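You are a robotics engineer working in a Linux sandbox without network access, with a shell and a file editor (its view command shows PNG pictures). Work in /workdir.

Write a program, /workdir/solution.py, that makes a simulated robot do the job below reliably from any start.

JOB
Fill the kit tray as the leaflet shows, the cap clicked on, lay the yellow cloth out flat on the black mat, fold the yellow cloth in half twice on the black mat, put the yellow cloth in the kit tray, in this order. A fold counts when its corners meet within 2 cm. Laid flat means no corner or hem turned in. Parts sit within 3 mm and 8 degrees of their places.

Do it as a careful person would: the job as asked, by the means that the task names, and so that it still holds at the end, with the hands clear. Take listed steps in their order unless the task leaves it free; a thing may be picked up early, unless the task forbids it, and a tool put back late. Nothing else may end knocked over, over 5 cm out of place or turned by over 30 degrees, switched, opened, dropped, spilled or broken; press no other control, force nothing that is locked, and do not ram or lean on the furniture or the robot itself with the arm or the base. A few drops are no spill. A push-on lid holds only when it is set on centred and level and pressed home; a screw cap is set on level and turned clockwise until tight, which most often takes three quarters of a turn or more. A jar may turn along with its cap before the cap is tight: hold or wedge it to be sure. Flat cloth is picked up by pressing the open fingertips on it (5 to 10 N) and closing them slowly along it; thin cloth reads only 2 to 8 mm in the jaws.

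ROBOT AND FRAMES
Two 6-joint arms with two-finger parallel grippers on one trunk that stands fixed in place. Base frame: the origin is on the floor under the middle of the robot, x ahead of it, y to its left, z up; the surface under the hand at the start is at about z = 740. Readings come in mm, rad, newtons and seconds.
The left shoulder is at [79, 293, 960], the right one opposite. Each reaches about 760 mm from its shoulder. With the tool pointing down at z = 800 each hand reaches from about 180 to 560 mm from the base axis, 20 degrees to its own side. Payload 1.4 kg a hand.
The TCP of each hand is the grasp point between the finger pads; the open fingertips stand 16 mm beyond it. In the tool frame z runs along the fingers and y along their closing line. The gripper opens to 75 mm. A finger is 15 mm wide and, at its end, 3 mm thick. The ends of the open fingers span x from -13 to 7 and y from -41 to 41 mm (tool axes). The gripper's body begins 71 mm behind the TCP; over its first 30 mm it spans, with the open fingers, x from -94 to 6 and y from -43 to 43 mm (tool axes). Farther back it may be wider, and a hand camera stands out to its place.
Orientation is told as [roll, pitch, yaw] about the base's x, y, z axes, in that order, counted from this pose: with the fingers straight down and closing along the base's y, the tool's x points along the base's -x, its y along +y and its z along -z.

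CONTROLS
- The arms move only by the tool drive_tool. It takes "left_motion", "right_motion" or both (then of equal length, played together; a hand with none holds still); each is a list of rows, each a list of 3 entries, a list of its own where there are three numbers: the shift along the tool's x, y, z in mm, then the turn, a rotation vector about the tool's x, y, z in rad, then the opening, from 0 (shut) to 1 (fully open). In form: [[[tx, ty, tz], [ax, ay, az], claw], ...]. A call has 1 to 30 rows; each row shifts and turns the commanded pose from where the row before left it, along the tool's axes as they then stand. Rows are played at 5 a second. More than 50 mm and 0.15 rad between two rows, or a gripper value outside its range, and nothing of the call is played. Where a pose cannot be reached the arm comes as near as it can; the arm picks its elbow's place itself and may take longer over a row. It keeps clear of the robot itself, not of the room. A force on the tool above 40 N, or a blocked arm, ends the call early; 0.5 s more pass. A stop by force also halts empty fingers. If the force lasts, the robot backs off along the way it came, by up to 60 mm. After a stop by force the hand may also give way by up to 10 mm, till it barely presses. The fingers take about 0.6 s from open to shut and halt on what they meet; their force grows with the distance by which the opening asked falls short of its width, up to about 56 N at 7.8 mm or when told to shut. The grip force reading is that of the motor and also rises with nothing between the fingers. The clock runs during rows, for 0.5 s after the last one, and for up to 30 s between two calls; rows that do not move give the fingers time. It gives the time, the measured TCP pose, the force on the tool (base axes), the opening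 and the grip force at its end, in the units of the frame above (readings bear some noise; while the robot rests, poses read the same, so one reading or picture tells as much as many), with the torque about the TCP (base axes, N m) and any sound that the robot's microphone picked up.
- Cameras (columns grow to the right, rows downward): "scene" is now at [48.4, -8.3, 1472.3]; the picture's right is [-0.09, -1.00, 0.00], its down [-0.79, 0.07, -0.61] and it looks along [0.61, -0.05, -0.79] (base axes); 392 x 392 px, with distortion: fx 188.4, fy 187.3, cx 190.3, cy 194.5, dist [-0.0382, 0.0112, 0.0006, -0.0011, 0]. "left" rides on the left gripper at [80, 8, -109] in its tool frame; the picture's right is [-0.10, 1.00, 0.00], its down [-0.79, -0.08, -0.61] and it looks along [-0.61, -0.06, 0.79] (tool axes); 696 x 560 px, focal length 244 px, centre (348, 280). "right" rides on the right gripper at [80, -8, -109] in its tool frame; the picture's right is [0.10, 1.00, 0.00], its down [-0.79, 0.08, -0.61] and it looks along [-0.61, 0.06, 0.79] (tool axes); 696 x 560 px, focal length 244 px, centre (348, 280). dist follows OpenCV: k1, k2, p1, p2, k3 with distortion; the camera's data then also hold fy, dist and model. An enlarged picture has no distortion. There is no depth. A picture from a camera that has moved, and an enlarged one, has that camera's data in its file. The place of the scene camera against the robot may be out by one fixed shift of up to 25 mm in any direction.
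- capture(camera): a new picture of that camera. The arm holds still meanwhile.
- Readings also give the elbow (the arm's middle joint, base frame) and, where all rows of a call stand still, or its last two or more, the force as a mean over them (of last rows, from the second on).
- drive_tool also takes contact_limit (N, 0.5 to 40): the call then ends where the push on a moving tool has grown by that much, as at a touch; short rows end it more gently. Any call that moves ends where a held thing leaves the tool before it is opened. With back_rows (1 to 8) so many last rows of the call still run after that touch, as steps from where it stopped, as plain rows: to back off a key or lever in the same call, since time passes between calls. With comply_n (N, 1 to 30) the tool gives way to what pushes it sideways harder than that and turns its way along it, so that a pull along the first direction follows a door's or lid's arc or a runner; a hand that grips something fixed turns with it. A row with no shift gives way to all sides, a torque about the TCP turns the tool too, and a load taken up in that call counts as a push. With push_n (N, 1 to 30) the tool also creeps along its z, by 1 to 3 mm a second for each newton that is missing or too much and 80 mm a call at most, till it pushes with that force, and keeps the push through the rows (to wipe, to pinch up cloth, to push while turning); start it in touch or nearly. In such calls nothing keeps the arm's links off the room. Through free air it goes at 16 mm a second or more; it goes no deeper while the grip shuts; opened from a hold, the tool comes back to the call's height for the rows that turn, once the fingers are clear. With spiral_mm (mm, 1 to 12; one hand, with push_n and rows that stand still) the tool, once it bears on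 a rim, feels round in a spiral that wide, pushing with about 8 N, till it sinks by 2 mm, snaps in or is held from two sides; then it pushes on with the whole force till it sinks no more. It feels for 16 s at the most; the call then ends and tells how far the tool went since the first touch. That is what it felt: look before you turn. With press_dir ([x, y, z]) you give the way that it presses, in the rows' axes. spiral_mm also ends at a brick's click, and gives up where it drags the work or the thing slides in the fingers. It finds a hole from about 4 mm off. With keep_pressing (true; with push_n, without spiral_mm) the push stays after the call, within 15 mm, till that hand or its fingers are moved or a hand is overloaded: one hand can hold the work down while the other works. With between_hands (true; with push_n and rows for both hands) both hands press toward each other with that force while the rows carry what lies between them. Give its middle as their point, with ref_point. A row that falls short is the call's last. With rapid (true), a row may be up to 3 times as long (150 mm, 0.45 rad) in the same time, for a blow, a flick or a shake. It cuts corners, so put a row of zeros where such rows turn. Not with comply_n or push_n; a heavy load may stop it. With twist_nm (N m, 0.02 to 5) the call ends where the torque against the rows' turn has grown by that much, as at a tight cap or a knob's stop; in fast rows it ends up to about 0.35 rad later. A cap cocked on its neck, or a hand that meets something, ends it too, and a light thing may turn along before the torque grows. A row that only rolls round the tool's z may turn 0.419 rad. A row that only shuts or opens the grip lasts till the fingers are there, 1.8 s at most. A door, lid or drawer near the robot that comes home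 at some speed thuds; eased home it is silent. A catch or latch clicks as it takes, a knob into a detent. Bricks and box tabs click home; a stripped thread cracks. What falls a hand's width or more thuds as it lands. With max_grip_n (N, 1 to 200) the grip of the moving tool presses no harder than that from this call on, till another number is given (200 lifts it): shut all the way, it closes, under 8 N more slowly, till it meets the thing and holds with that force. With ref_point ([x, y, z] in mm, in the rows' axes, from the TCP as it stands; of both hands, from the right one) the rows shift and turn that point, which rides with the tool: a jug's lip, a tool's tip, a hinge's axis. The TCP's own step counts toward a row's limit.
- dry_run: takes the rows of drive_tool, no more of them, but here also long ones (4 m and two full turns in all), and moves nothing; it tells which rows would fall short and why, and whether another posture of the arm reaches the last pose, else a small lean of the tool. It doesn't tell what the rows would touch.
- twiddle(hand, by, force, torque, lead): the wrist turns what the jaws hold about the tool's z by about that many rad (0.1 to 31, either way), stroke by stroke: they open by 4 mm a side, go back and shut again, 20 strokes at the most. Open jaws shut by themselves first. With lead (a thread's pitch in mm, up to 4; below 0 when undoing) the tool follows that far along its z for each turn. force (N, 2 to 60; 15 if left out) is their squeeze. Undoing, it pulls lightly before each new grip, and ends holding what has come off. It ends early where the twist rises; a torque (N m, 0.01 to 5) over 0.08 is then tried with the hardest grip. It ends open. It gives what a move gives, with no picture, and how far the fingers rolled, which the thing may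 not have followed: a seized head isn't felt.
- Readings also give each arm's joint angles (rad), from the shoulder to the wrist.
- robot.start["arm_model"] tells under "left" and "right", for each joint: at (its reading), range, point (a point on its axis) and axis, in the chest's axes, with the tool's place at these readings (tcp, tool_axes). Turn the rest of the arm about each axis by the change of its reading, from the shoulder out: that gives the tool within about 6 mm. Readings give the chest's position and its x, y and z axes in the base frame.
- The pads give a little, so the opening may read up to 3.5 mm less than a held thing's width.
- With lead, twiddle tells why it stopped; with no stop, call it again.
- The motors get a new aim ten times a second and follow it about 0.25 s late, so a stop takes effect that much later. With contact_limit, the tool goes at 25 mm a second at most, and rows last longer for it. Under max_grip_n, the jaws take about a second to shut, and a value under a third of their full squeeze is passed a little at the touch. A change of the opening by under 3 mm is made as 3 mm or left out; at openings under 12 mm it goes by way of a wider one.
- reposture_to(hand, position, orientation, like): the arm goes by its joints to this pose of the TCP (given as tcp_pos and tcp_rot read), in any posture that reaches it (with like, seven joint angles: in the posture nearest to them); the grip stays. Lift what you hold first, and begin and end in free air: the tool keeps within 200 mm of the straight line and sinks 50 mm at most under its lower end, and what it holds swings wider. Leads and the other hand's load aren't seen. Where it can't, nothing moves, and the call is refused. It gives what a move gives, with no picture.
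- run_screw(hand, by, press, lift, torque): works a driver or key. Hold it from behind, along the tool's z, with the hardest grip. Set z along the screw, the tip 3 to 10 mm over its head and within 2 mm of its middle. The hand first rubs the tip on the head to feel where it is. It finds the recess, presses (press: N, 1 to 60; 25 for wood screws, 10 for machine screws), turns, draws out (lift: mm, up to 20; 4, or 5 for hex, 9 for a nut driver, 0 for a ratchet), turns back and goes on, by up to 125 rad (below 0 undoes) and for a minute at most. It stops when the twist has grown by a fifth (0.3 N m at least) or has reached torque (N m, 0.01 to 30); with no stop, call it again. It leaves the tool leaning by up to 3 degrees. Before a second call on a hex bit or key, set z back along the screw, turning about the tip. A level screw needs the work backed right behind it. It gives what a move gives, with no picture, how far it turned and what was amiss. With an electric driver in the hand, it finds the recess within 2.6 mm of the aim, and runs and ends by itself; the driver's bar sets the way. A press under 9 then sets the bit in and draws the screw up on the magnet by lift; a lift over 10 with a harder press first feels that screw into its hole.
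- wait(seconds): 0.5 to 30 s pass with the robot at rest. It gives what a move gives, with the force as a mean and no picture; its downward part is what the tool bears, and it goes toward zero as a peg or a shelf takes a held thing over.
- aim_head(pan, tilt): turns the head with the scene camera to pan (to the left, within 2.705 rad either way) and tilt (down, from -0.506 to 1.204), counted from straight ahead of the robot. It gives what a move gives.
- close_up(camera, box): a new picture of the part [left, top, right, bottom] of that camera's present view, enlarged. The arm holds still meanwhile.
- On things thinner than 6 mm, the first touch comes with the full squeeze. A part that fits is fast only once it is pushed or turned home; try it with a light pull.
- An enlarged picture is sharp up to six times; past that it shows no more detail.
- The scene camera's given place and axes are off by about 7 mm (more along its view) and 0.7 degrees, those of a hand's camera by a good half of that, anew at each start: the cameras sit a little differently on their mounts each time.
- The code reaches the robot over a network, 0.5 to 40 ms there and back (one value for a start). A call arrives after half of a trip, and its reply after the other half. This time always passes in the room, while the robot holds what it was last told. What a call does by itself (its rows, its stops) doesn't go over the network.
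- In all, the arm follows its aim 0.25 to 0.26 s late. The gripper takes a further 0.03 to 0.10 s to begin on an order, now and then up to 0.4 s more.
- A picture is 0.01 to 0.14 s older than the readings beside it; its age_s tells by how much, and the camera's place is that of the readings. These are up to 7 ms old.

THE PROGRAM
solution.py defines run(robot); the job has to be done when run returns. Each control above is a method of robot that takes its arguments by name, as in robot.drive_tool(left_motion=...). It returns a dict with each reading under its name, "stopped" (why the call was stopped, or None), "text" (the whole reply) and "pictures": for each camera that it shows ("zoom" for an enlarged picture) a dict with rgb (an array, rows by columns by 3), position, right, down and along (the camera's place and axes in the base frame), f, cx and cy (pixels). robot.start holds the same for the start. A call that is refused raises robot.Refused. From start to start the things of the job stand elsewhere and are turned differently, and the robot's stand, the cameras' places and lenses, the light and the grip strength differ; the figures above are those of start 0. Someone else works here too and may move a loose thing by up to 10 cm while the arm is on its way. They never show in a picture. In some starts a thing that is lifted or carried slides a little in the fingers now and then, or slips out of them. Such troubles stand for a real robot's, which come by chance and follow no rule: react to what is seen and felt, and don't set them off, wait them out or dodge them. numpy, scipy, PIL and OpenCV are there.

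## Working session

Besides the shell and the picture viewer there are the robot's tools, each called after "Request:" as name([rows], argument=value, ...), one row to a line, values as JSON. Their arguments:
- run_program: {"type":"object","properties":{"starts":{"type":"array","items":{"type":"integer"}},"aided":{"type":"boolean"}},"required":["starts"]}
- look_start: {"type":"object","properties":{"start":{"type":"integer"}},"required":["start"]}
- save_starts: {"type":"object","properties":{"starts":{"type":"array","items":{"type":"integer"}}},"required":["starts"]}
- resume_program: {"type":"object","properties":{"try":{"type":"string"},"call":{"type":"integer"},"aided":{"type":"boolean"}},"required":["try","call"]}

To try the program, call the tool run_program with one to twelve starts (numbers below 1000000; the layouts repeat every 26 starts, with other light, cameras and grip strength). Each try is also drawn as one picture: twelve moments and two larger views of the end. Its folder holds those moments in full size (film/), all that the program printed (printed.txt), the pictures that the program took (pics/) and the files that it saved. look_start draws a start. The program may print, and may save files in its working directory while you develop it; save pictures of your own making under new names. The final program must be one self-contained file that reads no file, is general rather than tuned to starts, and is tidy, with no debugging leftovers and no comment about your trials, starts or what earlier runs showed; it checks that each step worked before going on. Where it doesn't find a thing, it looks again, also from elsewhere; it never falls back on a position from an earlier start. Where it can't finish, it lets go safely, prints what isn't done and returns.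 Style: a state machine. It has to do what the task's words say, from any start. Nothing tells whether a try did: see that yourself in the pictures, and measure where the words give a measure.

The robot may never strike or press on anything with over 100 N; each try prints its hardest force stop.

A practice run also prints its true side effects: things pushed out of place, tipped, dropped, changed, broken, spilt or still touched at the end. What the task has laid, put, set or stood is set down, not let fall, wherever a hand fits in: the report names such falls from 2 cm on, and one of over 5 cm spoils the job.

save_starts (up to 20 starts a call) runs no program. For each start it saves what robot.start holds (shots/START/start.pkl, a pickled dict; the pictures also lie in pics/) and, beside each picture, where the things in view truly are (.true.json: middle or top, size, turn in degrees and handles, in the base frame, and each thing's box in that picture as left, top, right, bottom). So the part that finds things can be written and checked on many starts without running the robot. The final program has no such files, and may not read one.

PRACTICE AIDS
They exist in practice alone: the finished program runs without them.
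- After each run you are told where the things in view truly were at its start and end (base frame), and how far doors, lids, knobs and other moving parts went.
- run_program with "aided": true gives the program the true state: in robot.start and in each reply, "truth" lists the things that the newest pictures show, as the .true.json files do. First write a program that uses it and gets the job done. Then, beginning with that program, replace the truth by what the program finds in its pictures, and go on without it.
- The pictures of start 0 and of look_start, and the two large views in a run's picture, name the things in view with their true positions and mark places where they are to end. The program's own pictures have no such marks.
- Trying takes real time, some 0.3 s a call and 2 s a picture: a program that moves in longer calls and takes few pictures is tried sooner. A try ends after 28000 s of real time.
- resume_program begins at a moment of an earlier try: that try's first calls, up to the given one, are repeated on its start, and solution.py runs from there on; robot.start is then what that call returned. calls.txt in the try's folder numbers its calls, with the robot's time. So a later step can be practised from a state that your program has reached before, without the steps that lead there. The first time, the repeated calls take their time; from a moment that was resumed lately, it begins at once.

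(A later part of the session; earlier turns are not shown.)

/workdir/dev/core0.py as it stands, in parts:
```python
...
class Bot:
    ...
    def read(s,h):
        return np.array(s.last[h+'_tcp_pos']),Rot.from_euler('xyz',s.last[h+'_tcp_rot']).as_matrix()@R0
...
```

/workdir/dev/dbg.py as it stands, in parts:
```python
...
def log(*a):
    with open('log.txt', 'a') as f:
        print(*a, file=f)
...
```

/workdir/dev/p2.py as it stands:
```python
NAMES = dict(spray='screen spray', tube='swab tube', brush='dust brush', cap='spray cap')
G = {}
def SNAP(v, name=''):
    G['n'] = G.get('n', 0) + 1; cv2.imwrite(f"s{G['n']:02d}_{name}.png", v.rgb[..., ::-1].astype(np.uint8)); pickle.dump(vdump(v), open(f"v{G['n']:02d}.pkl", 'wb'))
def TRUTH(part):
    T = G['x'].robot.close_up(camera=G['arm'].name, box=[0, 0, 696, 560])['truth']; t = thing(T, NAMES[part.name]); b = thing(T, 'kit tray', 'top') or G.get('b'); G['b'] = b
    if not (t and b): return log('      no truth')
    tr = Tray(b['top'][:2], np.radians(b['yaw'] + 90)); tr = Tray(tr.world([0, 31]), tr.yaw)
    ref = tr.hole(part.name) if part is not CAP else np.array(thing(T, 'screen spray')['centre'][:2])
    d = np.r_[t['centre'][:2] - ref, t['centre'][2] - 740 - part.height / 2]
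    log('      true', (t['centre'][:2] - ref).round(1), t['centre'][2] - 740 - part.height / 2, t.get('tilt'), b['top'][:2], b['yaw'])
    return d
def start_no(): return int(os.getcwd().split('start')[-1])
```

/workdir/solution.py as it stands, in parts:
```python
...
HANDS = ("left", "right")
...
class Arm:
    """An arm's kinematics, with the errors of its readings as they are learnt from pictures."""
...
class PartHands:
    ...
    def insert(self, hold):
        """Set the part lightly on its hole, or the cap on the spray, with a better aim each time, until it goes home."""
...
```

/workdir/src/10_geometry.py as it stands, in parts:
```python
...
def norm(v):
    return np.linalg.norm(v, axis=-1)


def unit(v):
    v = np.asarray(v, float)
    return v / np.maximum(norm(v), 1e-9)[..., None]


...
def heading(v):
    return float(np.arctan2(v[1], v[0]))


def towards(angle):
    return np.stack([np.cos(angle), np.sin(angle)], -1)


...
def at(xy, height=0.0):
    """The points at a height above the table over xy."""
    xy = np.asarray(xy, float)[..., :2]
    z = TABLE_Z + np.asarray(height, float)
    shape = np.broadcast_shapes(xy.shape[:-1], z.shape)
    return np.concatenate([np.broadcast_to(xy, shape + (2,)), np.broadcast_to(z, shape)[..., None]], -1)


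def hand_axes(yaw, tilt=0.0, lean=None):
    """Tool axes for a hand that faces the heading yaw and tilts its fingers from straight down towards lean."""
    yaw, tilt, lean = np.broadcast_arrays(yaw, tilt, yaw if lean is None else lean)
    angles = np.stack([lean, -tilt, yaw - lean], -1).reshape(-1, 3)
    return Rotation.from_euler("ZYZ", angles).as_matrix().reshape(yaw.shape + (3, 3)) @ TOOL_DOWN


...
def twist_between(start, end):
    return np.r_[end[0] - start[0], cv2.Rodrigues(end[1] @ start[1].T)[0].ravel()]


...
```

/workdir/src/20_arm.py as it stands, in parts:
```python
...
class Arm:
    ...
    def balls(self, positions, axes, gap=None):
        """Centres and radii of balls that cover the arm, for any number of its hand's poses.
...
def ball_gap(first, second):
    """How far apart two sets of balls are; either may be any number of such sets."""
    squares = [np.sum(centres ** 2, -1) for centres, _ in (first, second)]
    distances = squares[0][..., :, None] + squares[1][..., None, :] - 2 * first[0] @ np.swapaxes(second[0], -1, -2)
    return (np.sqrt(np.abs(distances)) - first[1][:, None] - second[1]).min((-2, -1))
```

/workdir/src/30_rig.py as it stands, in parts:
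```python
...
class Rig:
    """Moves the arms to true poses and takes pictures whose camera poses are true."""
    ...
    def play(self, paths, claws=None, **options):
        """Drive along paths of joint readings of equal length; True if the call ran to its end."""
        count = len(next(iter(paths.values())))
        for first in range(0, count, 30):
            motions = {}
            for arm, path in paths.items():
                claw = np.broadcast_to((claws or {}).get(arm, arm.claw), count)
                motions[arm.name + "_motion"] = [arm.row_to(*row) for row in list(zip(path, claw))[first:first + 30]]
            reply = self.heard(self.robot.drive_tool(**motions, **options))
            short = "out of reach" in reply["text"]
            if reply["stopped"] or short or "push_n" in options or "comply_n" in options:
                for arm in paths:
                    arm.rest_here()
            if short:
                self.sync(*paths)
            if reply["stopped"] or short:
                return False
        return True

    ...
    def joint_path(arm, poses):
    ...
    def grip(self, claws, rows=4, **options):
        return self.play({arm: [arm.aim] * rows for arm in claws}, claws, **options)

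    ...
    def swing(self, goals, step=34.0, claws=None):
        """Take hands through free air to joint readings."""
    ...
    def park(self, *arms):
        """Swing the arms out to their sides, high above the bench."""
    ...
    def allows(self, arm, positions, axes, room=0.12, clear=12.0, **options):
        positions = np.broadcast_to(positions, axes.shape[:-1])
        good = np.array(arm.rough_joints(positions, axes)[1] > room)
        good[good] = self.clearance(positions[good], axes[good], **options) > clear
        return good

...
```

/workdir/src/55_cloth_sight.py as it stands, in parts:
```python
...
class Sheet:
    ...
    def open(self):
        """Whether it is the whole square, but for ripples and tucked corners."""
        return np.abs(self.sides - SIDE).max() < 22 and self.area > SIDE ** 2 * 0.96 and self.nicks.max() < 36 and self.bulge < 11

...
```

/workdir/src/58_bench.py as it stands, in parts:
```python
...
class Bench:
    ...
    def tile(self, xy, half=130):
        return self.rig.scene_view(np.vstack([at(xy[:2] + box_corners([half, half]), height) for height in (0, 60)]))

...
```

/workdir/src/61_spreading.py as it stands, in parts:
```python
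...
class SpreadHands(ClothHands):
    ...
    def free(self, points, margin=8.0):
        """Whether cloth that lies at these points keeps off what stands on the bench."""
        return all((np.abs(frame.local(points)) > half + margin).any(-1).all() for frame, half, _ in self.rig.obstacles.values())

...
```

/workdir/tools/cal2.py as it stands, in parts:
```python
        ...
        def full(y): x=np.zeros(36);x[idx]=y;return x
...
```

```bash
cd /workdir; f(){ echo "-- $1"; sed -n "$2,$3p" runs/170_start$1/spy.txt | sed -E "s/drive_tool//; s/_motion//g; s/'//g; s/, \[[-0-9., ]*\]\]/]/; s/, \[[-0-9.]+, [-0-9.]+, [-0-9.]+\], \[/ | [/; s/\.[0-9]([],])/\1/g" | cut -c1-110; }; f 28 361 367; f 28 409 424; f 28 431 435; f 28 441 458; f 39 505 526; f 39 537 545; f 98 295 314
```

```text
-- 28
361 494.5  {left: 28, right: 28}   [[496, 144, 815], 42.0 | [338, 75, 822], 42]
362 None capture {camera: left}   []
363 500.8  {left: 28, right: 28}   [[152, 500, 1006], 42.0 | [151, -499, 1007], 42]
364 501.5  {left: 1, right: 1}   [[152, 500, 1006], 42.0 | [150, -498, 1007], 42]
365 None close_up {camera: scene, box: [97, 137, 162, 203]}   []
366 None close_up {camera: scene, box: [81, 102, 278, 299]}   []
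367 502.3  {left: 1, right: 1}   [[152, 500, 1006], 42.0 | [150, -498, 1007], 42]
-- 28
409 566.3  {left: 23, right: 23}   [[250, 157, 818], 41.6 | [247, -8, 822], 42]
410 None capture {camera: left}   []
411 567.1  {left: 1}   [[250, 161, 808], 41]
412 568.0  {left: 2}   [[249, 162, 774], 41]
413 569.1  {left: 3}   [[249, 162, 761], 41]
414 570.2  {left: 3}   [[250, 162, 760], 41]
415 573.3  {left: 8}   [[248, 163, 761], 4]
416 574.0  {left: 1}   [[249, 161, 766], 3]
417 None capture {camera: right}   []
418 574.8  {left: 1}   [[250, 161, 763], 3]
419 575.9  {left: 3}   [[249, 162, 763], 3]
420 578.0  {left: 8}   [[248, 183, 760], 49]
421 578.7  {left: 1}   [[248, 184, 764], 49]
422 580.0  {left: 4}   [[249, 186, 806], 49]
423 585.2  {left: 23, right: 23}   [[150, 501, 1005], 49.7 | [149, -509, 995], 42]
424 585.9  {left: 1, right: 1}   [[150, 501, 1005], 49.7 | [148, -509, 995], 42]
-- 28
431 592.7  {left: 25, right: 25}   [[252, 174, 821], 41.6 | [256, 13, 819], 42]
432 None capture {camera: left}   []
433 598.1  {left: 24, right: 24}   [[152, 502, 1006], 41.6 | [150, -509, 995], 42]
434 598.8  {left: 1, right: 1}   [[152, 502, 1006], 41.6 | [150, -509, 994], 42]
435 None close_up {camera: scene, box: [97, 137, 162, 203]}   []
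-- 28
441 605.9  {left: 27, right: 27}   [[415, 36, 814], 41.6 | [293, 4, 825], 42]
442 None capture {camera: left}   []
443 606.7  {left: 1}   [[414, 27, 804], 41]
444 607.6  {left: 2}   [[414, 28, 769], 41]
445 608.3  {left: 1}   [[411, 28, 766], 41]
446 609.4  {left: 3}   [[412, 27, 756], 41]
447 610.5  {left: 3}   [[411, 28, 754], 41]
448 613.5  {left: 8} stopped in row 7 (left hand): the held thing left the tool; the commanded pose is now the
449 614.7 reposture_to {hand: left, position: [413.899848155485, 25.00069661854502, 755.8003727261957], orient
450 616.2  {left: 5}   [[412, 27, 754], 2]
451 617.1  {left: 2}   [[412, 27, 757], 2]
452 None capture {camera: right}   []
453 617.9  {left: 1}   [[415, 25, 756], 2]
454 619.0  {left: 3}   [[413, 26, 754], 2]
455 621.1  {left: 8}   [[434, 22, 755], 50]
456 621.8  {left: 1}   [[439, 23, 756], 50]
457 623.2  {left: 4}   [[436, 27, 798], 50]
458 629.2  {left: 27, right: 27}   [[150, 501, 1006], 50.4 | [150, -508, 994], 42]
-- 39
505 674.0 reposture_to {hand: left, position: [151.03600902465251, 503.08858639988364, 1007.3228455299602], or
506 680.7  {left: 30, right: 30}   [[479, 0, 854], 42.3 | [228, -137, 809], 42]
507 682.0  {left: 4, right: 4}   [[416, -111, 819], 42.3 | [228, -137, 809], 42]
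508 None capture {camera: left}   []
509 682.8  {left: 1}   [[404, -99, 801], 42]
510 683.7  {left: 2}   [[407, -103, 780], 42]
511 684.5  {left: 1}   [[404, -100, 769], 42]
512 685.2  {left: 1}   [[407, -100, 771], 42]
513 685.9  {left: 1}   [[408, -99, 771], 42]
514 686.6  {left: 1}   [[408, -100, 772], 42]
515 687.8  {left: 3}   [[410, -101, 764], 42]
516 688.9  {left: 3}   [[408, -99, 760], 42]
517 692.4  {left: 8}   [[410, -100, 760], 2]
518 693.3  {left: 2}   [[411, -99, 764], 2]
519 None capture {camera: right}   []
520 694.1  {left: 1}   [[410, -98, 761], 2]
521 695.2  {left: 3}   [[410, -98, 760], 2]
522 697.3  {left: 8}   [[428, -102, 760], 50]
523 698.1  {left: 1}   [[431, -102, 763], 50]
524 699.4  {left: 4}   [[432, -100, 803], 50]
525 706.0  {left: 30, right: 30}   [[224, 510, 1000], 50.1 | [150, -502, 1005], 42]
526 707.4  {left: 4, right: 4}   [[152, 503, 1005], 50.1 | [150, -502, 1005], 42]
-- 39
537 726.9  {left: 30, right: 30}   [[279, -112, 831], 42.3 | [335, -256, 808], 42]
538 727.8  {left: 2, right: 2}   [[228, -147, 818], 42.3 | [335, -256, 808], 42]
539 None capture {camera: left}   []
540 734.5  {left: 30, right: 30}   [[196, 496, 1000], 42.3 | [152, -501, 1008], 42]
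541 735.4  {left: 2, right: 2}   [[153, 501, 1009], 42.3 | [151, -501, 1008], 42]
542 736.2  {left: 1, right: 1}   [[153, 501, 1009], 42.3 | [152, -501, 1008], 42]
543 None close_up {camera: scene, box: [91, 116, 156, 182]}   []
544 None close_up {camera: scene, box: [58, 86, 297, 324]}   []
545 736.9  {left: 1, right: 1}   [[153, 501, 1008], 42.3 | [152, -501, 1008], 42]
-- 98
295 356.0  {left: 30, right: 30}   [[374, 88, 819], 41.8 | [534, -17, 841], 41]
296 357.1  {left: 3, right: 3}   [[374, 87, 819], 41.8 | [500, 70, 818], 41]
297 None capture {camera: left}   []
298 357.9  {left: 1}   [[375, 84, 808], 41]
299 358.9  {left: 2}   [[375, 83, 774], 41]
300 360.0  {left: 3}   [[375, 84, 761], 41]
301 361.1  {left: 3}   [[373, 84, 758], 41]
302 364.1  {left: 8}   [[372, 83, 758], 2]
303 365.1  {left: 2}   [[370, 83, 763], 2]
304 None capture {camera: right}   []
305 365.9  {left: 1}   [[374, 82, 761], 2]
306 367.0  {left: 3}   [[372, 85, 758], 2]
307 369.1  {left: 8}   [[354, 87, 759], 49]
308 369.9  {left: 1}   [[349, 87, 760], 49]
309 371.2  {left: 4}   [[347, 88, 806], 49]
310 377.9  {left: 30, right: 30}   [[149, 501, 1005], 49.9 | [210, -514, 999], 41]
311 379.0  {left: 3, right: 3}   [[149, 501, 1005], 49.9 | [153, -502, 1005], 41]
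312 379.8  {left: 1, right: 1}   [[149, 501, 1005], 49.9 | [152, -502, 1005], 41]
313 None close_up {camera: scene, box: [82, 158, 148, 224]}   []
314 None close_up {camera: scene, box: [77, 98, 280, 301]}   []
```

```bash
cd /workdir; sed -n 41,294p src/20_arm.py | grep -v '^\s*$' | awk '/def (note|refit|joints_in|place|camera|fingers|hulls)\(/{skip=1; print; next} /^    def |^def |^    @/{skip=0} !skip'; grep -n "def hand_axes" -A10 src/10_geometry.py
```

```text
        self.claw = self.gap / FULL_GAP
        self.load = np.empty((0, 4))
        self.rest_here()
    def rest_here(self):
        """Go on from where the hand is; the robot's own commanded pose is then known only roughly."""
        self.aim, self.lead = self.q.copy(), np.zeros(6)
        self.command, self.in_step = self.reading, False
    def relax(self):
        """Aim at where the joints are, so that the hand presses on nothing."""
        self.aim, self.lead = self.q.copy(), np.zeros(6)
    def nudge(self, turns):
        """Lead the joints that are to turn a little further than before, until they slip."""
        senses = np.sign(turns)
        strain = np.maximum(senses * (self.aim + self.lead - self.q) + 0.0015, 0.6 * self.friction + 0.6 * np.abs(turns))
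        self.aim = np.where(senses, self.q + turns, self.aim)
        self.lead = np.where(senses, senses * strain - turns, self.lead)
    def row_to(self, q, claw):
        """The next row for drive_tool; it leads each moving joint by as much as its friction holds it back."""
        moved = q - self.aim
        self.lead = self.lead + np.minimum(np.abs(moved) / 0.004, 1) * (self.friction * np.sign(moved) - self.lead)
        self.aim, self.claw = q, float(np.clip(claw, 0, 1))
        step = twist_between(self.command, self.chain(np.clip(q + self.lead, *self.limits.T))[:2])
        step = step / max(1, norm(step[:3]) / 48, norm(step[3:]) / 0.145)
        axes, self.command = self.command[1], shifted(self.command, step)
        return [(step[:3] @ axes).tolist(), (step[3:] @ axes).tolist(), self.claw]
    def give(self, q, force):
        """How far the joints' aims must lie beyond a touch at q for the hand to push with this force."""
        position, _, axes, points = self.true_chain(q)
        return np.cross(axes, position - points) @ force / self.STIFFNESS
    def measure_links(self):
        position, tool = self.rest
        wrist = self.point[5] + self.axis[5] * ((self.point[4] - self.point[5]) @ self.axis[5])
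        self.wrist = (wrist - position) @ tool
        self.lengths = norm(np.diff(np.vstack([self.point[1:4], wrist]), axis=0))
        self.home_angles = self.link_angles(position, tool)[0]
        nudged = [self.link_angles(*self.chain(q)[:2])[0] for q in self.home + 0.05 * np.eye(6)]
        self.senses = np.sign(np.diag(wrap(nudged - self.home_angles)))
    def update(self, reply):
        name = self.name
        axes = Rotation.from_euler("xyz", reply[name + "_tcp_rot"]).as_matrix() @ TOOL_DOWN
        self.reading = (np.array(reply[name + "_tcp_pos"], float), axes)
        self.q = self.solve(self.reading, np.array(reply[name + "_joint angles"])[self.joints], self.chain)[0]
        self.gap = float(reply[name + "_finger_gap"])
        self.force = np.array(reply[name + "_contact_force"], float)
    def chain(self, q):
        """TCP, tool axes, joint axes and joint points as the robot itself reckons them."""
        turn, shift = np.eye(3), np.zeros(3)
        axes, points = np.empty((6, 3)), np.empty((6, 3))
        for i, angle in enumerate(q - self.home):
            axes[i], points[i] = turn @ self.axis[i], turn @ self.point[i] + shift
            turn = turn @ rot(self.axis[i] * angle)
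            shift = points[i] - turn @ self.point[i]
        return turn @ self.rest[0] + shift, turn @ self.rest[1], axes, points
    def levers(self, q):
        position, tool, axes, points = self.chain(q)
        arms = (position + tool @ [-25, 0, -130] - points) / 1000
        return axes[:, 1] * arms[:, 0] - axes[:, 0] * arms[:, 1]
    def true_chain(self, q):
        """The same in the world, where they truly are."""
        e = self.error
        position, tool, axes, points = self.chain(q + e[:6] + e[6:12] * self.levers(q))
        turn, pivot = rot(e[15:18]), self.point[0]
        return (turn @ (position - pivot) + pivot + e[12:15], turn @ tool, axes @ turn.T,
                (points - pivot) @ turn.T + pivot + e[12:15])
    def solve(self, pose, q, chain):
        """Joint angles near q for a pose, and whether they reach it."""
        weight = np.array([1, 1, 1, 200, 200, 200.0])
        for _ in range(25):
            position, tool, axes, points = chain(q)
            miss = twist_between((position, tool), pose) * weight
            if np.abs(miss).max() < 0.05:
                return q, True
            slope = np.vstack([np.cross(axes, position - points).T, axes.T]) * weight[:, None]
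            step = np.linalg.solve(slope.T @ slope + 20 * np.eye(6), slope.T @ miss)
            moved = np.clip(q + step / max(1, np.abs(step).max() / 0.5), *self.limits.T)
            if np.abs(moved - q).max() < 2e-4:
                return moved, np.abs(miss).max() < 0.3
            q = moved
        return q, False
    def link_angles(self, position, tool):
        """The angles that the links make for any number of poses, and whether the arm is long enough."""
        wrist = position + tool @ self.wrist - self.point[0]
        azimuth = np.arctan2(wrist[..., 1], wrist[..., 0])
        out = np.stack([np.cos(azimuth), np.sin(azimuth), 0 * azimuth], -1)
        across = np.cross(UP, out)
        fingers = tool[..., 2]
        bend = np.sum(fingers * across, -1)
        hand = unit(fingers - bend[..., None] * across)
        hinge = np.cross(across, hand)
        upper, fore, palm = self.lengths
        span = wrist - palm * hand + self.point[0] - self.point[1, 2] * UP
        span = np.sum((span - np.r_[self.base, 0]) * out, -1) - norm(self.point[1, :2] - self.base), span[..., 2]
        cosine = (span[0] ** 2 + span[1] ** 2 - upper ** 2 - fore ** 2) / (2 * upper * fore)
        elbow = np.arccos(np.clip(cosine, -1, 1))
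        shoulder = np.arctan2(*span) - np.arctan2(fore * np.sin(elbow), upper + fore * np.cos(elbow))
        pitch = np.arctan2(np.sum(hand * out, -1), hand[..., 2]) - shoulder - elbow
        roll = np.arctan2(-np.sum(hinge * tool[..., 1], -1), np.sum(hinge * tool[..., 0], -1))
        return np.stack([azimuth, shoulder, elbow, pitch, np.arcsin(np.clip(bend, -1, 1)), roll], -1), np.abs(cosine) < 1
    def rough_joints(self, position, tool):
        """Joint readings, to a degree or so, for any number of true poses, and the room that they leave."""
        turn = rot(self.error[15:18])
        position = (position - self.point[0] - self.error[12:15]) @ turn + self.point[0]
        angles, within = self.link_angles(position, turn.T @ tool)
        q = self.home + self.senses * wrap(angles - self.home_angles) - self.error[:6]
        return q, np.where(within, self.room(q), -1.0)
    def reach(self, pose, margin=0.06):
        """Joint readings that truly give this pose with room to spare, or None."""
        q, room = self.rough_joints(*pose)
        if room < margin - 0.1:
            return None
        q, reached = self.solve(pose, np.clip(q, *self.limits.T), self.true_chain)
        return q if reached and self.room(q) >= margin else None
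    def room(self, q):
        """How far the joints are from their ends, and the elbow from being stretched."""
        ends = np.minimum(q - self.limits[:, 0], self.limits[:, 1] - q)
        return np.minimum(ends.min(-1), q[..., 2] - 0.3)
    @property
    def pose(self):
        return self.true_chain(self.q)[:2]
    @property
    def goal(self):
        """Where the hand was last sent."""
        return self.true_chain(self.aim)[:2]
    @property
    def camera_mount(self):
        return shifted(self.mount, self.error[18:])
    def camera(self, pose):
    def place(self, view):
    def joints_in(self, view):
    def camera_slope(self, q):
        """The camera's pose, and how it changes with each of the errors."""
        position, tool, axes, points = self.true_chain(q)
        camera = self.camera((position, tool))
        joints = np.vstack([np.cross(axes, camera[0] - points).T, axes.T])
        base = np.eye(6)
        base[:3, 3:] = np.cross(np.eye(3), camera[0] - points[0]).T
        return camera, np.hstack([joints, joints * self.levers(q), base, np.kron(np.eye(2), tool)])
    def note(self, q, camera, information):
    def agreeing(self):
        """How many of the sightings the calibration explains."""
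        misses = [(twist_between(self.camera_slope(q)[0], camera), information) for q, camera, information in self.sightings]
        return sum(miss @ information @ miss < 60 for miss, information in misses)
    def refit(self):
    def tip_directions(self, twist):
        """Where the open fingertips' near corners lie for a camera that sits off its mount by twist."""
        position, axes = shifted(self.mount, twist)
        local = (np.array([[6.0, -38.7, TIP], [6.0, 38.7, TIP]]) - position) @ axes
        return local[:, :2] / local[:, 2:]
    def tip_misfit(self, twist):
        return (self.tip_directions(twist) - self.tip_rays).ravel() / 0.001
    def fingers(self, gap):
    def outline(self, pose, gap=FULL_GAP):
        """Points on the fingers, the gripper's body and the camera, in the world."""
        camera = self.mount[0] + np.array(list(itertools.product([-22, 22], repeat=3)))
        return pose[0] + np.vstack(self.fingers(gap) + (camera,)) @ pose[1].T
    def hulls(self):
    @classmethod
    def hand_balls(cls, gap):
        """Like HAND, with the fingers as they stand at this gap."""
        finger = cls.FINGER + [0, gap / 2, 0, 0]
        return np.vstack([finger, finger * [1, -1, 1, 1], cls.HAND[2:]])
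    def balls(self, positions, axes, gap=None):
        """Centres and radii of balls that cover the arm, for any number of its hand's poses.
        They fit the fingers closely if their gap is given."""
        azimuth, shoulder, elbow = np.moveaxis(self.link_angles(positions - self.error[12:15], axes)[0][..., :3, None], -2, 0)
        out = np.concatenate([np.cos(azimuth), np.sin(azimuth), 0 * azimuth], -1)
        joints = [np.r_[self.base, self.point[1, 2]] + self.error[12:15] + out * norm(self.point[1, :2] - self.base)]
        for length, angle in zip(self.lengths, (shoulder, shoulder + elbow)):
            joints.append(joints[-1] + length * (np.sin(angle) * out + np.cos(angle) * UP))
        hand = np.vstack([[*self.wrist, 60], np.vstack([self.HAND, [0, 0, 0, 25]]) if gap is None else self.hand_balls(gap)])
        centres = [np.linspace(*joints[:2], 4, False, axis=-2), np.linspace(*joints[1:], 7, axis=-2),
                   positions[..., None, :] + hand[:, :3] @ np.swapaxes(axes, -1, -2)]
        return np.concatenate(centres, -2), np.r_[np.full(11, 42.0), hand[:, 3]]
def ball_gap(first, second):
    """How far apart two sets of balls are; either may be any number of such sets."""
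    squares = [np.sum(centres ** 2, -1) for centres, _ in (first, second)]
    distances = squares[0][..., :, None] + squares[1][..., None, :] - 2 * first[0] @ np.swapaxes(second[0], -1, -2)
    return (np.sqrt(np.abs(distances)) - first[1][:, None] - second[1]).min((-2, -1))
54:def hand_axes(yaw, tilt=0.0, lean=None):
55-    """Tool axes for a hand that faces the heading yaw and tilts its fingers from straight down towards lean."""
56-    yaw, tilt, lean = np.broadcast_arrays(yaw, tilt, yaw if lean is None else lean)
57-    angles = np.stack([lean, -tilt, yaw - lean], -1).reshape(-1, 3)
58-    return Rotation.from_euler("ZYZ", angles).as_matrix().reshape(yaw.shape + (3, 3)) @ TOOL_DOWN
59-
60-
61-def grid(*ranges):
62-    """All combinations of the values, as one flat array for each range."""
63-    return [values.ravel() for values in np.meshgrid(*ranges, indexing="ij")]
64-
```

```bash
cd /workdir; cat b.sh; cat > dev/k0.py <<'P'
def run(robot):
    import pickle
    rig = Rig(robot); L, R = rig.arms; rng = np.random.default_rng(start_no()); out = []
    for a in rig.arms: a.error[:] = 0
    def rows(arm, poses):
        cur, res = arm.reading, []
        for p in poses:
            t = twist_between(cur, p); res.append([(t[:3] @ cur[1]).tolist(), (t[3:] @ cur[1]).tolist(), 0.55]); cur = p
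        return res
    def axes_for(arm, xy):
        out = heading(xy - arm.base); yaw = out + rng.uniform(-1.7, 1.7)
        return hand_axes(yaw, rng.uniform(0, 0.9), out + rng.uniform(-1.5, 1.5) if rng.random() < .5 else yaw + np.pi * (rng.random() < .25))
    t0 = time.time()
    while len(out) < 350 and time.time() - t0 < 170:
        z = 760 if rng.random() < .7 else rng.uniform(760, 1040)
        mid = np.array([rng.uniform(230, 520), rng.uniform(-220, 220)]); d = towards(np.pi / 2 + rng.uniform(-1.7, 1.7))
        A = [axes_for(L, mid), axes_for(R, mid)]; ws = np.linspace(260, 20, 121)
        P = [at(mid + s * d * ws[:, None] / 2, z - 740) for s in (1, -1)]
        ok = np.all([rig.allows(a, p, np.tile(x, (len(ws), 1, 1)), .1, 12) for a, p, x in zip(rig.arms, P, A)], 0)
        g = ball_gap(L.balls(P[0], np.tile(A[0], (len(ws), 1, 1))), R.balls(P[1], np.tile(A[1], (len(ws), 1, 1))))
        i = np.argmax(g < 45)
        if i == 0 or i + 28 * 2 > len(ws) + 20 or not ok[i:i + 40].all(): continue
        idx = [k for k in range(i, len(ws), 2)][:29]
        poses = [[(p[k], x) for k in idx] for p, x in zip(P, A)]
        try: rep = robot.dry_run(left_motion=rows(L, poses[0]), right_motion=rows(R, poses[1]))
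        except robot.Refused as e: log('refused', e); continue
        out.append((poses, g[idx], rep['text']))
    pickle.dump(out, open('probe.pkl', 'wb')); log(len(out), time.time() - t0)
P
./b.sh dev/dbg.py dev/p2.py dev/k0.py
```

```text
#!/bin/bash
cd /workdir; cat src/*.py "$@" > solution.py; python3 -m py_compile solution.py
```

Request:
run_program(starts=[0,1])

```text
start 0: the program ran to its end; ended at 14 s after 350 calls; force stops 0; side effects: none; picture: runs/171_start0/film.png
truly, at the start (base frame, mm): screen spray middle [591.0, -108.0, 784.0], turned 45.0 degrees; dust brush middle [651.0, -20.0, 776.0], turned -88.0 degrees; swab tube middle [415.0, -90.0, 773.0], turned 63.0 degrees; spray cap middle [590.0, -185.0, 753.0], turned 167.0 degrees; yellow cloth middle [351.0, 150.0, 757.0], its own corners [[366.0, 262.0, 742.0], [384.0, 178.0, 741.0], [425.0, 74.0, 741.0], [253.0, 154.0, 741.0]], 32% lying open; black mat top [422.0, -135.0, 740.0], turned -90.0 degrees; kit tray top [545.0, 154.0, 744.0], turned -90.0 degrees; kit tray middle [545.0, 185.0, 755.0], turned -90.0 degrees; thumb nut middle [555.0, -355.0, 745.0], turned -90.0 degrees; thumb nut middle [607.0, -355.0, 745.0], turned -90.0 degrees
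truly, at the end (base frame, mm): screen spray middle [591.0, -108.0, 784.0], turned 45.0 degrees; dust brush middle [651.0, -20.0, 776.0], turned -88.0 degrees; swab tube middle [415.0, -90.0, 773.0], turned 63.0 degrees; spray cap middle [590.0, -185.0, 753.0], turned 167.0 degrees; yellow cloth middle [351.0, 150.0, 757.0], its own corners [[366.0, 262.0, 742.0], [384.0, 178.0, 741.0], [425.0, 74.0, 741.0], [253.0, 154.0, 741.0]], 32% lying open; black mat top [422.0, -135.0, 740.0], turned -90.0 degrees; kit tray top [545.0, 154.0, 744.0], turned -90.0 degrees; kit tray middle [545.0, 185.0, 755.0], turned -90.0 degrees; thumb nut middle [555.0, -355.0, 745.0], turned -90.0 degrees; thumb nut middle [607.0, -355.0, 745.0], turned -90.0 degrees

start 1: the program ran to its end; ended at 4 s after 350 calls; force stops 0; side effects: none; picture: runs/171_start1/film.png
truly, at the start (base frame, mm): screen spray middle [452.0, 51.0, 784.0], turned -21.0 degrees; dust brush middle [631.0, -18.0, 776.0], turned -145.0 degrees; swab tube middle [613.0, 40.0, 773.0], turned 82.0 degrees; spray cap middle [372.0, 131.0, 753.0], turned -147.0 degrees; yellow cloth middle [282.0, 377.0, 756.0], its own corners [[271.0, 496.0, 742.0], [249.0, 396.0, 741.0], [366.0, 311.0, 741.0], [185.0, 366.0, 738.0]], 33% lying open; black mat top [372.0, 65.0, 740.0], turned -90.0 degrees; kit tray top [495.0, 354.0, 744.0], turned -90.0 degrees; thumb nut middle [505.0, -155.0, 745.0], turned -90.0 degrees; face plate middle [585.0, -270.0, 755.0], turned -90.0 degrees; kit tray middle [495.0, 385.0, 755.0], turned -90.0 degrees; terminal case middle [585.0, -445.0, 766.0], turned -90.0 degrees; panel rest middle [585.0, -270.0, 746.0], turned -90.0 degrees; thumb nut middle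 [557.0, -155.0, 745.0], turned -90.0 degrees; keyboard unit middle [522.0, -597.0, 745.0], turned -88.0 degrees; thumb nut middle [609.0, -155.0, 745.0], turned -90.0 degrees; display unit middle [612.0, -597.0, 744.0], turned -92.0 degrees
truly, at the end (base frame, mm): screen spray middle [452.0, 51.0, 784.0], turned -21.0 degrees; dust brush middle [631.0, -18.0, 776.0], turned -145.0 degrees; swab tube middle [613.0, 40.0, 773.0], turned 82.0 degrees; spray cap middle [372.0, 131.0, 753.0], turned -147.0 degrees; yellow cloth middle [282.0, 377.0, 756.0], its own corners [[271.0, 496.0, 742.0], [249.0, 396.0, 741.0], [366.0, 311.0, 741.0], [185.0, 366.0, 738.0]], 33% lying open; black mat top [372.0, 65.0, 740.0], turned -90.0 degrees; kit tray top [495.0, 354.0, 744.0], turned -90.0 degrees; thumb nut middle [505.0, -155.0, 745.0], turned -90.0 degrees; face plate middle [585.0, -270.0, 755.0], turned -90.0 degrees; kit tray middle [495.0, 385.0, 755.0], turned -90.0 degrees; terminal case middle [585.0, -445.0, 766.0], turned -90.0 degrees; panel rest middle [585.0, -270.0, 746.0], turned -90.0 degrees; thumb nut middle [557.0, -155.0, 745.0], turned -90.0 degrees; keyboard unit middle [522.0, -597.0, 745.0], turned -88.0 degrees; thumb nut middle [609.0, -155.0, 745.0], turned -90.0 degrees; display unit middle [612.0, -597.0, 744.0], turned -92.0 degrees
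```

```bash
cd /workdir; cat off/base.py | head -20; cat > off/probe.py <<'P'
import sys, re, pickle; sys.path.insert(0, '/workdir')
exec(open('/workdir/solution.py').read())
S = pickle.load(open('/workdir/shots/0/start.pkl', 'rb')); L, R = [Arm(n, S) for n in HANDS]
for a in (L, R): a.error[:] = 0
D = sum((pickle.load(open(f'/workdir/runs/171_start{n}/probe.pkl', 'rb')) for n in (0, 1)), [])
if __name__ == '__main__':
    for d in D[:4]: print(d[1][[0, -1]].round(), ' '.join(l for l in d[2].split('\n') if not l.startswith(('left_', 'right_', 'chest', 'clock', 'head')))[:900], '\n')
P
python3 off/probe.py
```

```text
import glob, pickle, json, sys
for f in sorted(glob.glob('/workdir/src/*.py')): exec(compile(open(f).read(), f, 'exec'))
exec(open('/workdir/dev/dbg.py').read())
class Fake:
    def __init__(s, n): s.start = pickle.load(open(f'/workdir/shots/{n}/start.pkl', 'rb'))
def truth_of(n):
    d = json.load(open(f'/workdir/shots/{n}/pics/000_scene.true.json')); return d if isinstance(d, list) else d.get('things', d)
def off_rig(n):
    rig = Rig(Fake(n)); T = truth_of(n); m = [t for t in T if t['name'] == 'black mat'][0]
    rig.mat = Frame(m['top'][:2], np.radians(m['yaw'] + 90)); return rig, T
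LAYOUTS = [0, 1, 4, 7, 8, 15, 17, 20, 23, 3, 13, 16, 24]
[ 44. -29.] every row is in reach 

[ 44. -44.] every row is in reach 

[ 44. -34.] every row is in reach 

[ 44. -39.] every row is in reach 
```

```bash
cd /workdir; cat >> off/probe.py <<'P'
    import collections
    T = [' '.join(l for l in d[2].split('\n') if not l.startswith(('left_', 'right_', 'chest', 'clock', 'head'))) for d in D]
    print(collections.Counter(re.sub(r'[-\d.]+', 'N', t)[:140] for t in T).most_common(8))
    for t in [t for t in T if 'every' not in t][:4]: print(t[:600], '\n')
P
python3 off/probe.py | tail -n +9
```

```text
[('every row is in reach', 654), ("right hand would fall short: row N, N, N, N (row N: the arm can't take that pose from this posture; short by N mm and N rad; no clear postur", 4), ("right hand would fall short: row N, N (row N: the arm can't take that pose from this posture; short by N mm and N rad; no clear posture reac", 3), ('left hand would fall short: row N (row N: the arm would meet the other arm; short by N mm and N rad; no clear posture reaches the last pose ', 3), ('left hand would fall short: row N, N, N, N, N, N, N, N, N, N, N, N, N, N, N, N, N, N, N, N, N, N, N, N, N, N, N, N, N (row N: the arm would ', 3), ('left hand would fall short: row N (row N: the arm would meet the other arm; short by N mm and N rad; another posture of the arm reaches the ', 2), ("left hand would fall short: row N, N, N, N (row N: the arm can't take that pose from this posture; short by N mm and N rad; no clear posture", 2), ('right hand would fall short: row N (row N: the arm would meet the other arm; short by N mm and N rad; another posture of the arm reaches the', 2)]
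left hand would fall short: row 16 (row 16: the arm would meet the other arm; short by 4.0 mm and 0.0 rad; another posture of the arm reaches the last pose) 

right hand would fall short: row 28, 29 (row 28: the arm can't take that pose from this posture; short by 4.0 mm and 0.0 rad; no clear posture reaches the last pose from here; it does with the tool turned by [0.07, -0.227, -0.105] rad about the base axes) 

left hand would fall short: row 1, 2, 3 (row 1: the arm would meet the robot's body; short by 10.0 mm and 0.052 rad; another posture of the arm reaches the last pose) 

left hand would fall short: row 25, 26, 27, 28, 29 (row 25: the arm can't take that pose from this posture; short by 4.0 mm and 0.0 rad; no clear posture reaches the last pose from here) 
```

```bash
cd /workdir; cat > dev/k0.py <<'P'
def run(robot):
    import pickle
    rig = Rig(robot); rng = np.random.default_rng(start_no()); out = []
    L, R = rig.arms if start_no() % 2 else rig.arms[::-1]
    for a in rig.arms: a.error[:] = 0
    def rows(arm, poses):
        cur, res = arm.command, []
        for p in poses:
            t = twist_between(cur, p); res.append([(t[:3] @ cur[1]).tolist(), (t[3:] @ cur[1]).tolist(), 0.55]); cur = p
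        return res
    def axes_for(arm, xy):
        out = heading(xy - arm.base); yaw = out + rng.uniform(-1.7, 1.7)
        return hand_axes(yaw, rng.uniform(0, 0.9), out + rng.uniform(-1.5, 1.5) if rng.random() < .5 else yaw + np.pi * (rng.random() < .25))
    t0 = time.time(); rig.park(L, R); rig.grip({L: .55, R: .55})
    while time.time() - t0 < 150:
        z = 150 if rng.random() < .7 else rng.uniform(150, 300)
        mid = np.array([rng.uniform(250, 500), rng.uniform(-220, 220)]); A = axes_for(L, mid)
        if not rig.allows(L, at(mid, z)[None], A[None], .15, 25)[0]: continue
        try: rig.swing({L: rig.joint_path(L, [(at(mid, z), A)])[0]})
        except Trouble: rig.park(L); continue
        n = 0
        for k in range(400):
            d = towards(-L.side * np.pi / 2 + rng.uniform(-1.7, 1.7)); B = axes_for(R, mid + 120 * d); ws = np.linspace(260, 20, 121)
            P = at(mid + d * ws[:, None], z); X = np.tile(B, (len(ws), 1, 1))
            ok = rig.allows(R, P, X, .1, 12); g = ball_gap(R.balls(P, X), L.balls(*L.reading)); i = np.argmax(g < 50)
            if i == 0 or i + 36 > len(ws) or not ok[i:i + 40].all(): continue
            idx = [k for k in range(i, len(ws), 2)][:28]; poses = [(P[k], B) for k in idx]
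            try: rep = robot.dry_run(**{R.name + '_motion': rows(R, poses)})
            except robot.Refused as e: log('refused', e); continue
            out.append((L.name, L.reading, L.command, poses, g[idx], rep['text'].split('\n')[0])); n += 1
            if n == 12: break
    pickle.dump(out, open('probe.pkl', 'wb')); log(len(out), time.time() - t0)
P
./b.sh dev/dbg.py dev/p2.py dev/k0.py
```

```text
(no output)
```

Request:
run_program(starts=[0,3])

```text
start 0: the program ran to its end; ended at 122 s after 345 calls; force stops 0; side effects: none; picture: runs/172_start0/film.png
truly, at the start (base frame, mm): screen spray middle [591.0, -108.0, 784.0], turned 45.0 degrees; dust brush middle [651.0, -20.0, 776.0], turned -88.0 degrees; swab tube middle [415.0, -90.0, 773.0], turned 63.0 degrees; spray cap middle [590.0, -185.0, 753.0], turned 167.0 degrees; yellow cloth middle [351.0, 150.0, 757.0], its own corners [[366.0, 262.0, 742.0], [384.0, 178.0, 741.0], [425.0, 74.0, 741.0], [253.0, 154.0, 741.0]], 32% lying open; black mat top [422.0, -135.0, 740.0], turned -90.0 degrees; kit tray top [545.0, 154.0, 744.0], turned -90.0 degrees; kit tray middle [545.0, 185.0, 755.0], turned -90.0 degrees; thumb nut middle [555.0, -355.0, 745.0], turned -90.0 degrees; thumb nut middle [607.0, -355.0, 745.0], turned -90.0 degrees
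truly, at the end (base frame, mm): screen spray middle [591.0, -108.0, 784.0], turned 45.0 degrees; swab tube middle [415.0, -90.0, 773.0], turned 63.0 degrees; spray cap middle [590.0, -185.0, 753.0], turned 167.0 degrees; yellow cloth middle [351.0, 150.0, 757.0], its own corners [[366.0, 262.0, 742.0], [384.0, 178.0, 741.0], [425.0, 74.0, 741.0], [253.0, 154.0, 741.0]], 32% lying open; black mat top [422.0, -135.0, 740.0], turned -90.0 degrees; kit tray top [545.0, 154.0, 744.0], turned -90.0 degrees; kit tray middle [545.0, 185.0, 755.0], turned -90.0 degrees

start 3: the program ran to its end; ended at 96 s after 329 calls; force stops 0; side effects: none; picture: runs/172_start3/film.png
truly, at the start (base frame, mm): screen spray middle [361.0, -264.0, 784.0], turned 113.0 degrees; dust brush middle [406.0, -421.0, 776.0], turned 57.0 degrees; swab tube middle [492.0, -264.0, 773.0], turned 162.0 degrees; spray cap middle [584.0, -208.0, 753.0], turned -31.0 degrees; yellow cloth middle [455.0, 75.0, 757.0], its own corners [[552.0, 140.0, 741.0], [493.0, 66.0, 741.0], [445.0, -36.0, 741.0], [396.0, 139.0, 709.0]], 34% lying open; black mat top [344.0, -182.0, 740.0], turned -135.0 degrees; kit tray top [636.0, -64.0, 744.0], turned -135.0 degrees; thumb nut middle [283.0, -431.0, 745.0], turned -135.0 degrees; thumb nut middle [320.0, -468.0, 745.0], turned -135.0 degrees; thumb nut middle [356.0, -505.0, 745.0], turned -135.0 degrees; thumb nut middle [393.0, -542.0, 745.0], turned -135.0 degrees; face plate middle [258.0, -569.0, 755.0], turned -135.0 degrees; panel rest middle [258.0, -569.0, 746.0], turned -135.0 degrees; kit tray middle [658.0, -43.0, 755.0], turned -135.0 degrees
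truly, at the end (base frame, mm): screen spray middle [361.0, -264.0, 784.0], turned 113.0 degrees; dust brush middle [406.0, -421.0, 776.0], turned 57.0 degrees; swab tube middle [492.0, -264.0, 773.0], turned 162.0 degrees; spray cap middle [584.0, -208.0, 753.0], turned -31.0 degrees; yellow cloth middle [455.0, 75.0, 757.0], its own corners [[552.0, 140.0, 741.0], [493.0, 66.0, 741.0], [445.0, -36.0, 741.0], [396.0, 139.0, 709.0]], 34% lying open; black mat top [344.0, -182.0, 740.0], turned -135.0 degrees; kit tray top [636.0, -64.0, 744.0], turned -135.0 degrees; face plate middle [258.0, -569.0, 755.0], turned -135.0 degrees; panel rest middle [258.0, -569.0, 746.0], turned -135.0 degrees; thumb nut middle [283.0, -431.0, 745.0], turned -135.0 degrees; thumb nut middle [320.0, -468.0, 745.0], turned -135.0 degrees; terminal case middle [134.0, -693.0, 766.0], turned -135.0 degrees; thumb nut middle [356.0, -505.0, 745.0], turned -135.0 degrees; thumb nut middle [393.0, -542.0, 745.0], turned -135.0 degrees; encoder knob middle [375.0, -644.0, 747.0], turned -135.0 degrees; keyboard unit middle [-18.0, -756.0, 745.0], turned -133.0 degrees
```

```bash
cd /workdir; cat > off/probe.py <<'P'
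import sys, re, pickle, collections; sys.path.insert(0, '/workdir')
exec(open('/workdir/off/base.py').read())
S = pickle.load(open('/workdir/shots/0/start.pkl', 'rb')); A = {n: Arm(n, S) for n in HANDS}
for a in A.values(): a.error[:] = 0
D = sum((pickle.load(open(f'/workdir/runs/172_start{n}/probe.pkl', 'rb')) for n in (0, 3)), [])
hits = []; free = []
for name, reading, command, poses, g, t in D:
    m = re.search(r'row (\d+): the arm would meet the other arm; short by ([\d.]+)', t)
    L, R = A[name], A['left' if name == 'right' else 'right']
    if m and int(m[1]) > 1:
        k = int(m[1]) - 1; p = poses[k][0] + unit(poses[0][0] - poses[-1][0]) * float(m[2])
        a, b = L.balls(*reading), R.balls(p, poses[k][1]); d = norm(a[0][:, None] - b[0]) - a[1][:, None] - b[1]
        hits.append((d.min(), *sorted(np.unravel_index(d.argmin(), d.shape)), L, reading, R, (p, poses[k][1])))
    elif 'every' in t: free.append(g[-1])
    elif m: print('row1', g[0], t[:150])
if __name__ == '__main__':
    print(len(D), len(hits), len(free), np.percentile([h[0] for h in hits], [0, 5, 25, 50, 75, 95, 100]))
    c = collections.defaultdict(list)
    for h in hits: c[int(h[1]), int(h[2])].append(h[0])
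    for k, v in sorted(c.items(), key=lambda kv: -len(kv[1]))[:22]: print(k, len(v), np.percentile(v, [0, 50, 100]).round())
    print(A['left'].wrist, A['left'].lengths)
P
python3 off/probe.py
```

```text
row1 49.309652322686674 right hand would fall short: row 1, 2, 3, 4, 5, 6, 7, 8, 9, 10, 11, 12, 13, 14, 15, 16, 17, 18, 19, 20, 21, 22, 23, 24, 25, 26, 27, 28 (row 1: the arm
612 353 171 [-50.8  -34.38 -18.48  -5.46  11.02  28.91  45.37]
(16, 17) 55 [-42. -11.  31.]
(14, 17) 30 [-39. -13.  41.]
(11, 11) 28 [ 6. 16. 38.]
(11, 16) 26 [-21.  14.  45.]
(16, 16) 24 [-42. -18.  29.]
(11, 17) 23 [-22.  -0.  42.]
(14, 16) 22 [-33.  -8.  29.]
(15, 16) 20 [-31.  -5.  36.]
(11, 23) 18 [-38. -17.  40.]
(17, 17) 18 [-51. -20.  18.]
(15, 17) 9 [-36.  -8.  21.]
(12, 13) 9 [-31. -20. -11.]
(16, 23) 8 [-43. -11.  23.]
(17, 23) 6 [-18.  -1.  31.]
(22, 23) 6 [-13.  -0.   8.]
(23, 23) 6 [-11.   8.  30.]
(12, 23) 5 [-35.  -4.  12.]
(14, 15) 4 [ 2. 11. 21.]
(14, 23) 4 [-33.  -9.   8.]
(15, 15) 4 [-23. -12.  17.]
(16, 22) 2 [-25.  -2.  22.]
(13, 17) 2 [-17.  13.  42.]
[ -43.96   -0.   -166.25] [263.96 252.29  74.07]
```

```bash
cd /workdir; cat > off/probe2.py <<'P'
exec(open('/workdir/off/probe.py').read().replace("__name__ == '__main__'", 'False').replace("print('row1', g[0], t[:150])", 'pass'))
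from scipy.optimize import least_squares
def pack(L, pa, R, pb): return (L.balls(*pa)[0][:11], *pa, R.balls(*pb)[0][:11], *pb)
H = [np.array(v) for v in zip(*[pack(*h[3:]) for h in hits])]
F = []
for name, reading, command, poses, g, t in D:
    L, R = A[name], A['left' if name == 'right' else 'right']; m = re.search(r'row (\d+):', t)
    n = len(poses) if 'every' in t else int(m[1]) - 3
    F += [pack(L, reading, R, poses[k]) for k in {n - 1, n // 2} if n > 0]
F = [np.array(v) for v in zip(*F)]
print(len(H[0]), len(F[0]))
def model(x, K, M):
    mid = np.c_[x[3:3 + 3 * K].reshape(K, 3)[:, :1], np.zeros(K), x[3:3 + 3 * K].reshape(K, 3)[:, 1:]]; s = x[3 + 3 * K:].reshape(M, 4)
    return np.vstack([mid, s, s * [1, -1, 1, 1]]), np.r_[np.full(4, x[0]), np.linspace(x[1], x[2], 7)]
def gaps(x, K, M, S):
    hand, r = model(x, K, M); rr = np.r_[r, hand[:, 3]]
    c = [np.concatenate([S[i], S[i + 1][:, None] + hand[:, :3] @ np.swapaxes(S[i + 2], 1, 2)], 1) for i in (0, 3)]
    return ball_gap((c[0], rr), (c[1], rr))
for mids, sides in (([[-44, -166, 60], [-44, -110, 45], [-30, -60, 30], [84, -114, 25], [0, 0, 25], [-44, -215, 45], [30, -120, 20]], [[-20, 20, -80, 25], [-68, 20, -88, 25], [-5, 20, -15, 18]]),
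                    ([[-44, -166, 60], [-44, -100, 45], [-20, -40, 30], [84, -114, 25], [0, 0, 25], [-44, -215, 45]], [[-5, 20, -15, 18]]),
                    ([[-44, -166, 60], [-44, -100, 45], [-20, -40, 30], [84, -114, 25], [0, 0, 25], [-44, -215, 45]], [[-5, 20, -15, 18], [-40, 20, -150, 40]])):
    K, M = len(mids), len(sides); x0 = np.r_[45, 45, 45, np.ravel(mids), np.ravel(sides)].astype(float)
    f = lambda x: np.r_[gaps(x, K, M, H), np.minimum(gaps(x, K, M, F), 0), (x - x0) * 0.15]
    x = least_squares(f, x0, loss='soft_l1', f_scale=4, diff_step=1e-3, x_scale=10, max_nfev=60).x
    print(np.percentile(gaps(x, K, M, H), [0, 2, 10, 25, 50, 75, 90, 98, 100]), np.percentile(gaps(x, K, M, F), [0, 2, 10])); print(x[:3].round(), model(x, K, M)[0][:K + M].round().astype(int).tolist())
P
time python3 off/probe2.py
```

```text
353 1048
[-18.63 -13.99  -8.11  -2.79   1.63   8.81  18.19  31.65  51.72] [-21.81  -6.73  -0.15]
[45. 45. 36.] [[-47, 0, -180, 67], [-39, 0, -108, 23], [-29, 0, -58, 23], [116, 0, -65, -7], [0, 0, -6, 11], [-44, 0, -226, 55], [19, 0, -100, 27], [-8, 10, -81, 25], [-84, 26, -92, 7], [-8, 31, -19, 6]]
[-32.13 -13.25  -7.92  -2.7    1.7    8.92  18.18  35.37  53.38] [-32.24  -6.83  -0.41]
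[45. 29. 37.] [[-47, 0, -181, 67], [-60, 0, -118, 36], [-34, 0, -91, 37], [123, 0, -99, -16], [-1, 0, -9, 12], [-47, 0, -209, 61], [-4, 50, -26, 10]]
[-28.29 -14.51  -8.52  -2.99   1.6    7.9   16.7   35.37  49.58] [-25.4   -6.78   0.57]
[45. 44. 34.] [[-50, 0, -170, 64], [-77, 0, -108, 17], [-35, 0, -51, 14], [105, 0, -105, -9], [19, 0, -40, 11], [-44, 0, -215, 45], [35, 55, -69, 7], [-47, 12, -196, 57]]
real	0m15.999s
user	0m21.966s
sys	0m3.294s
```

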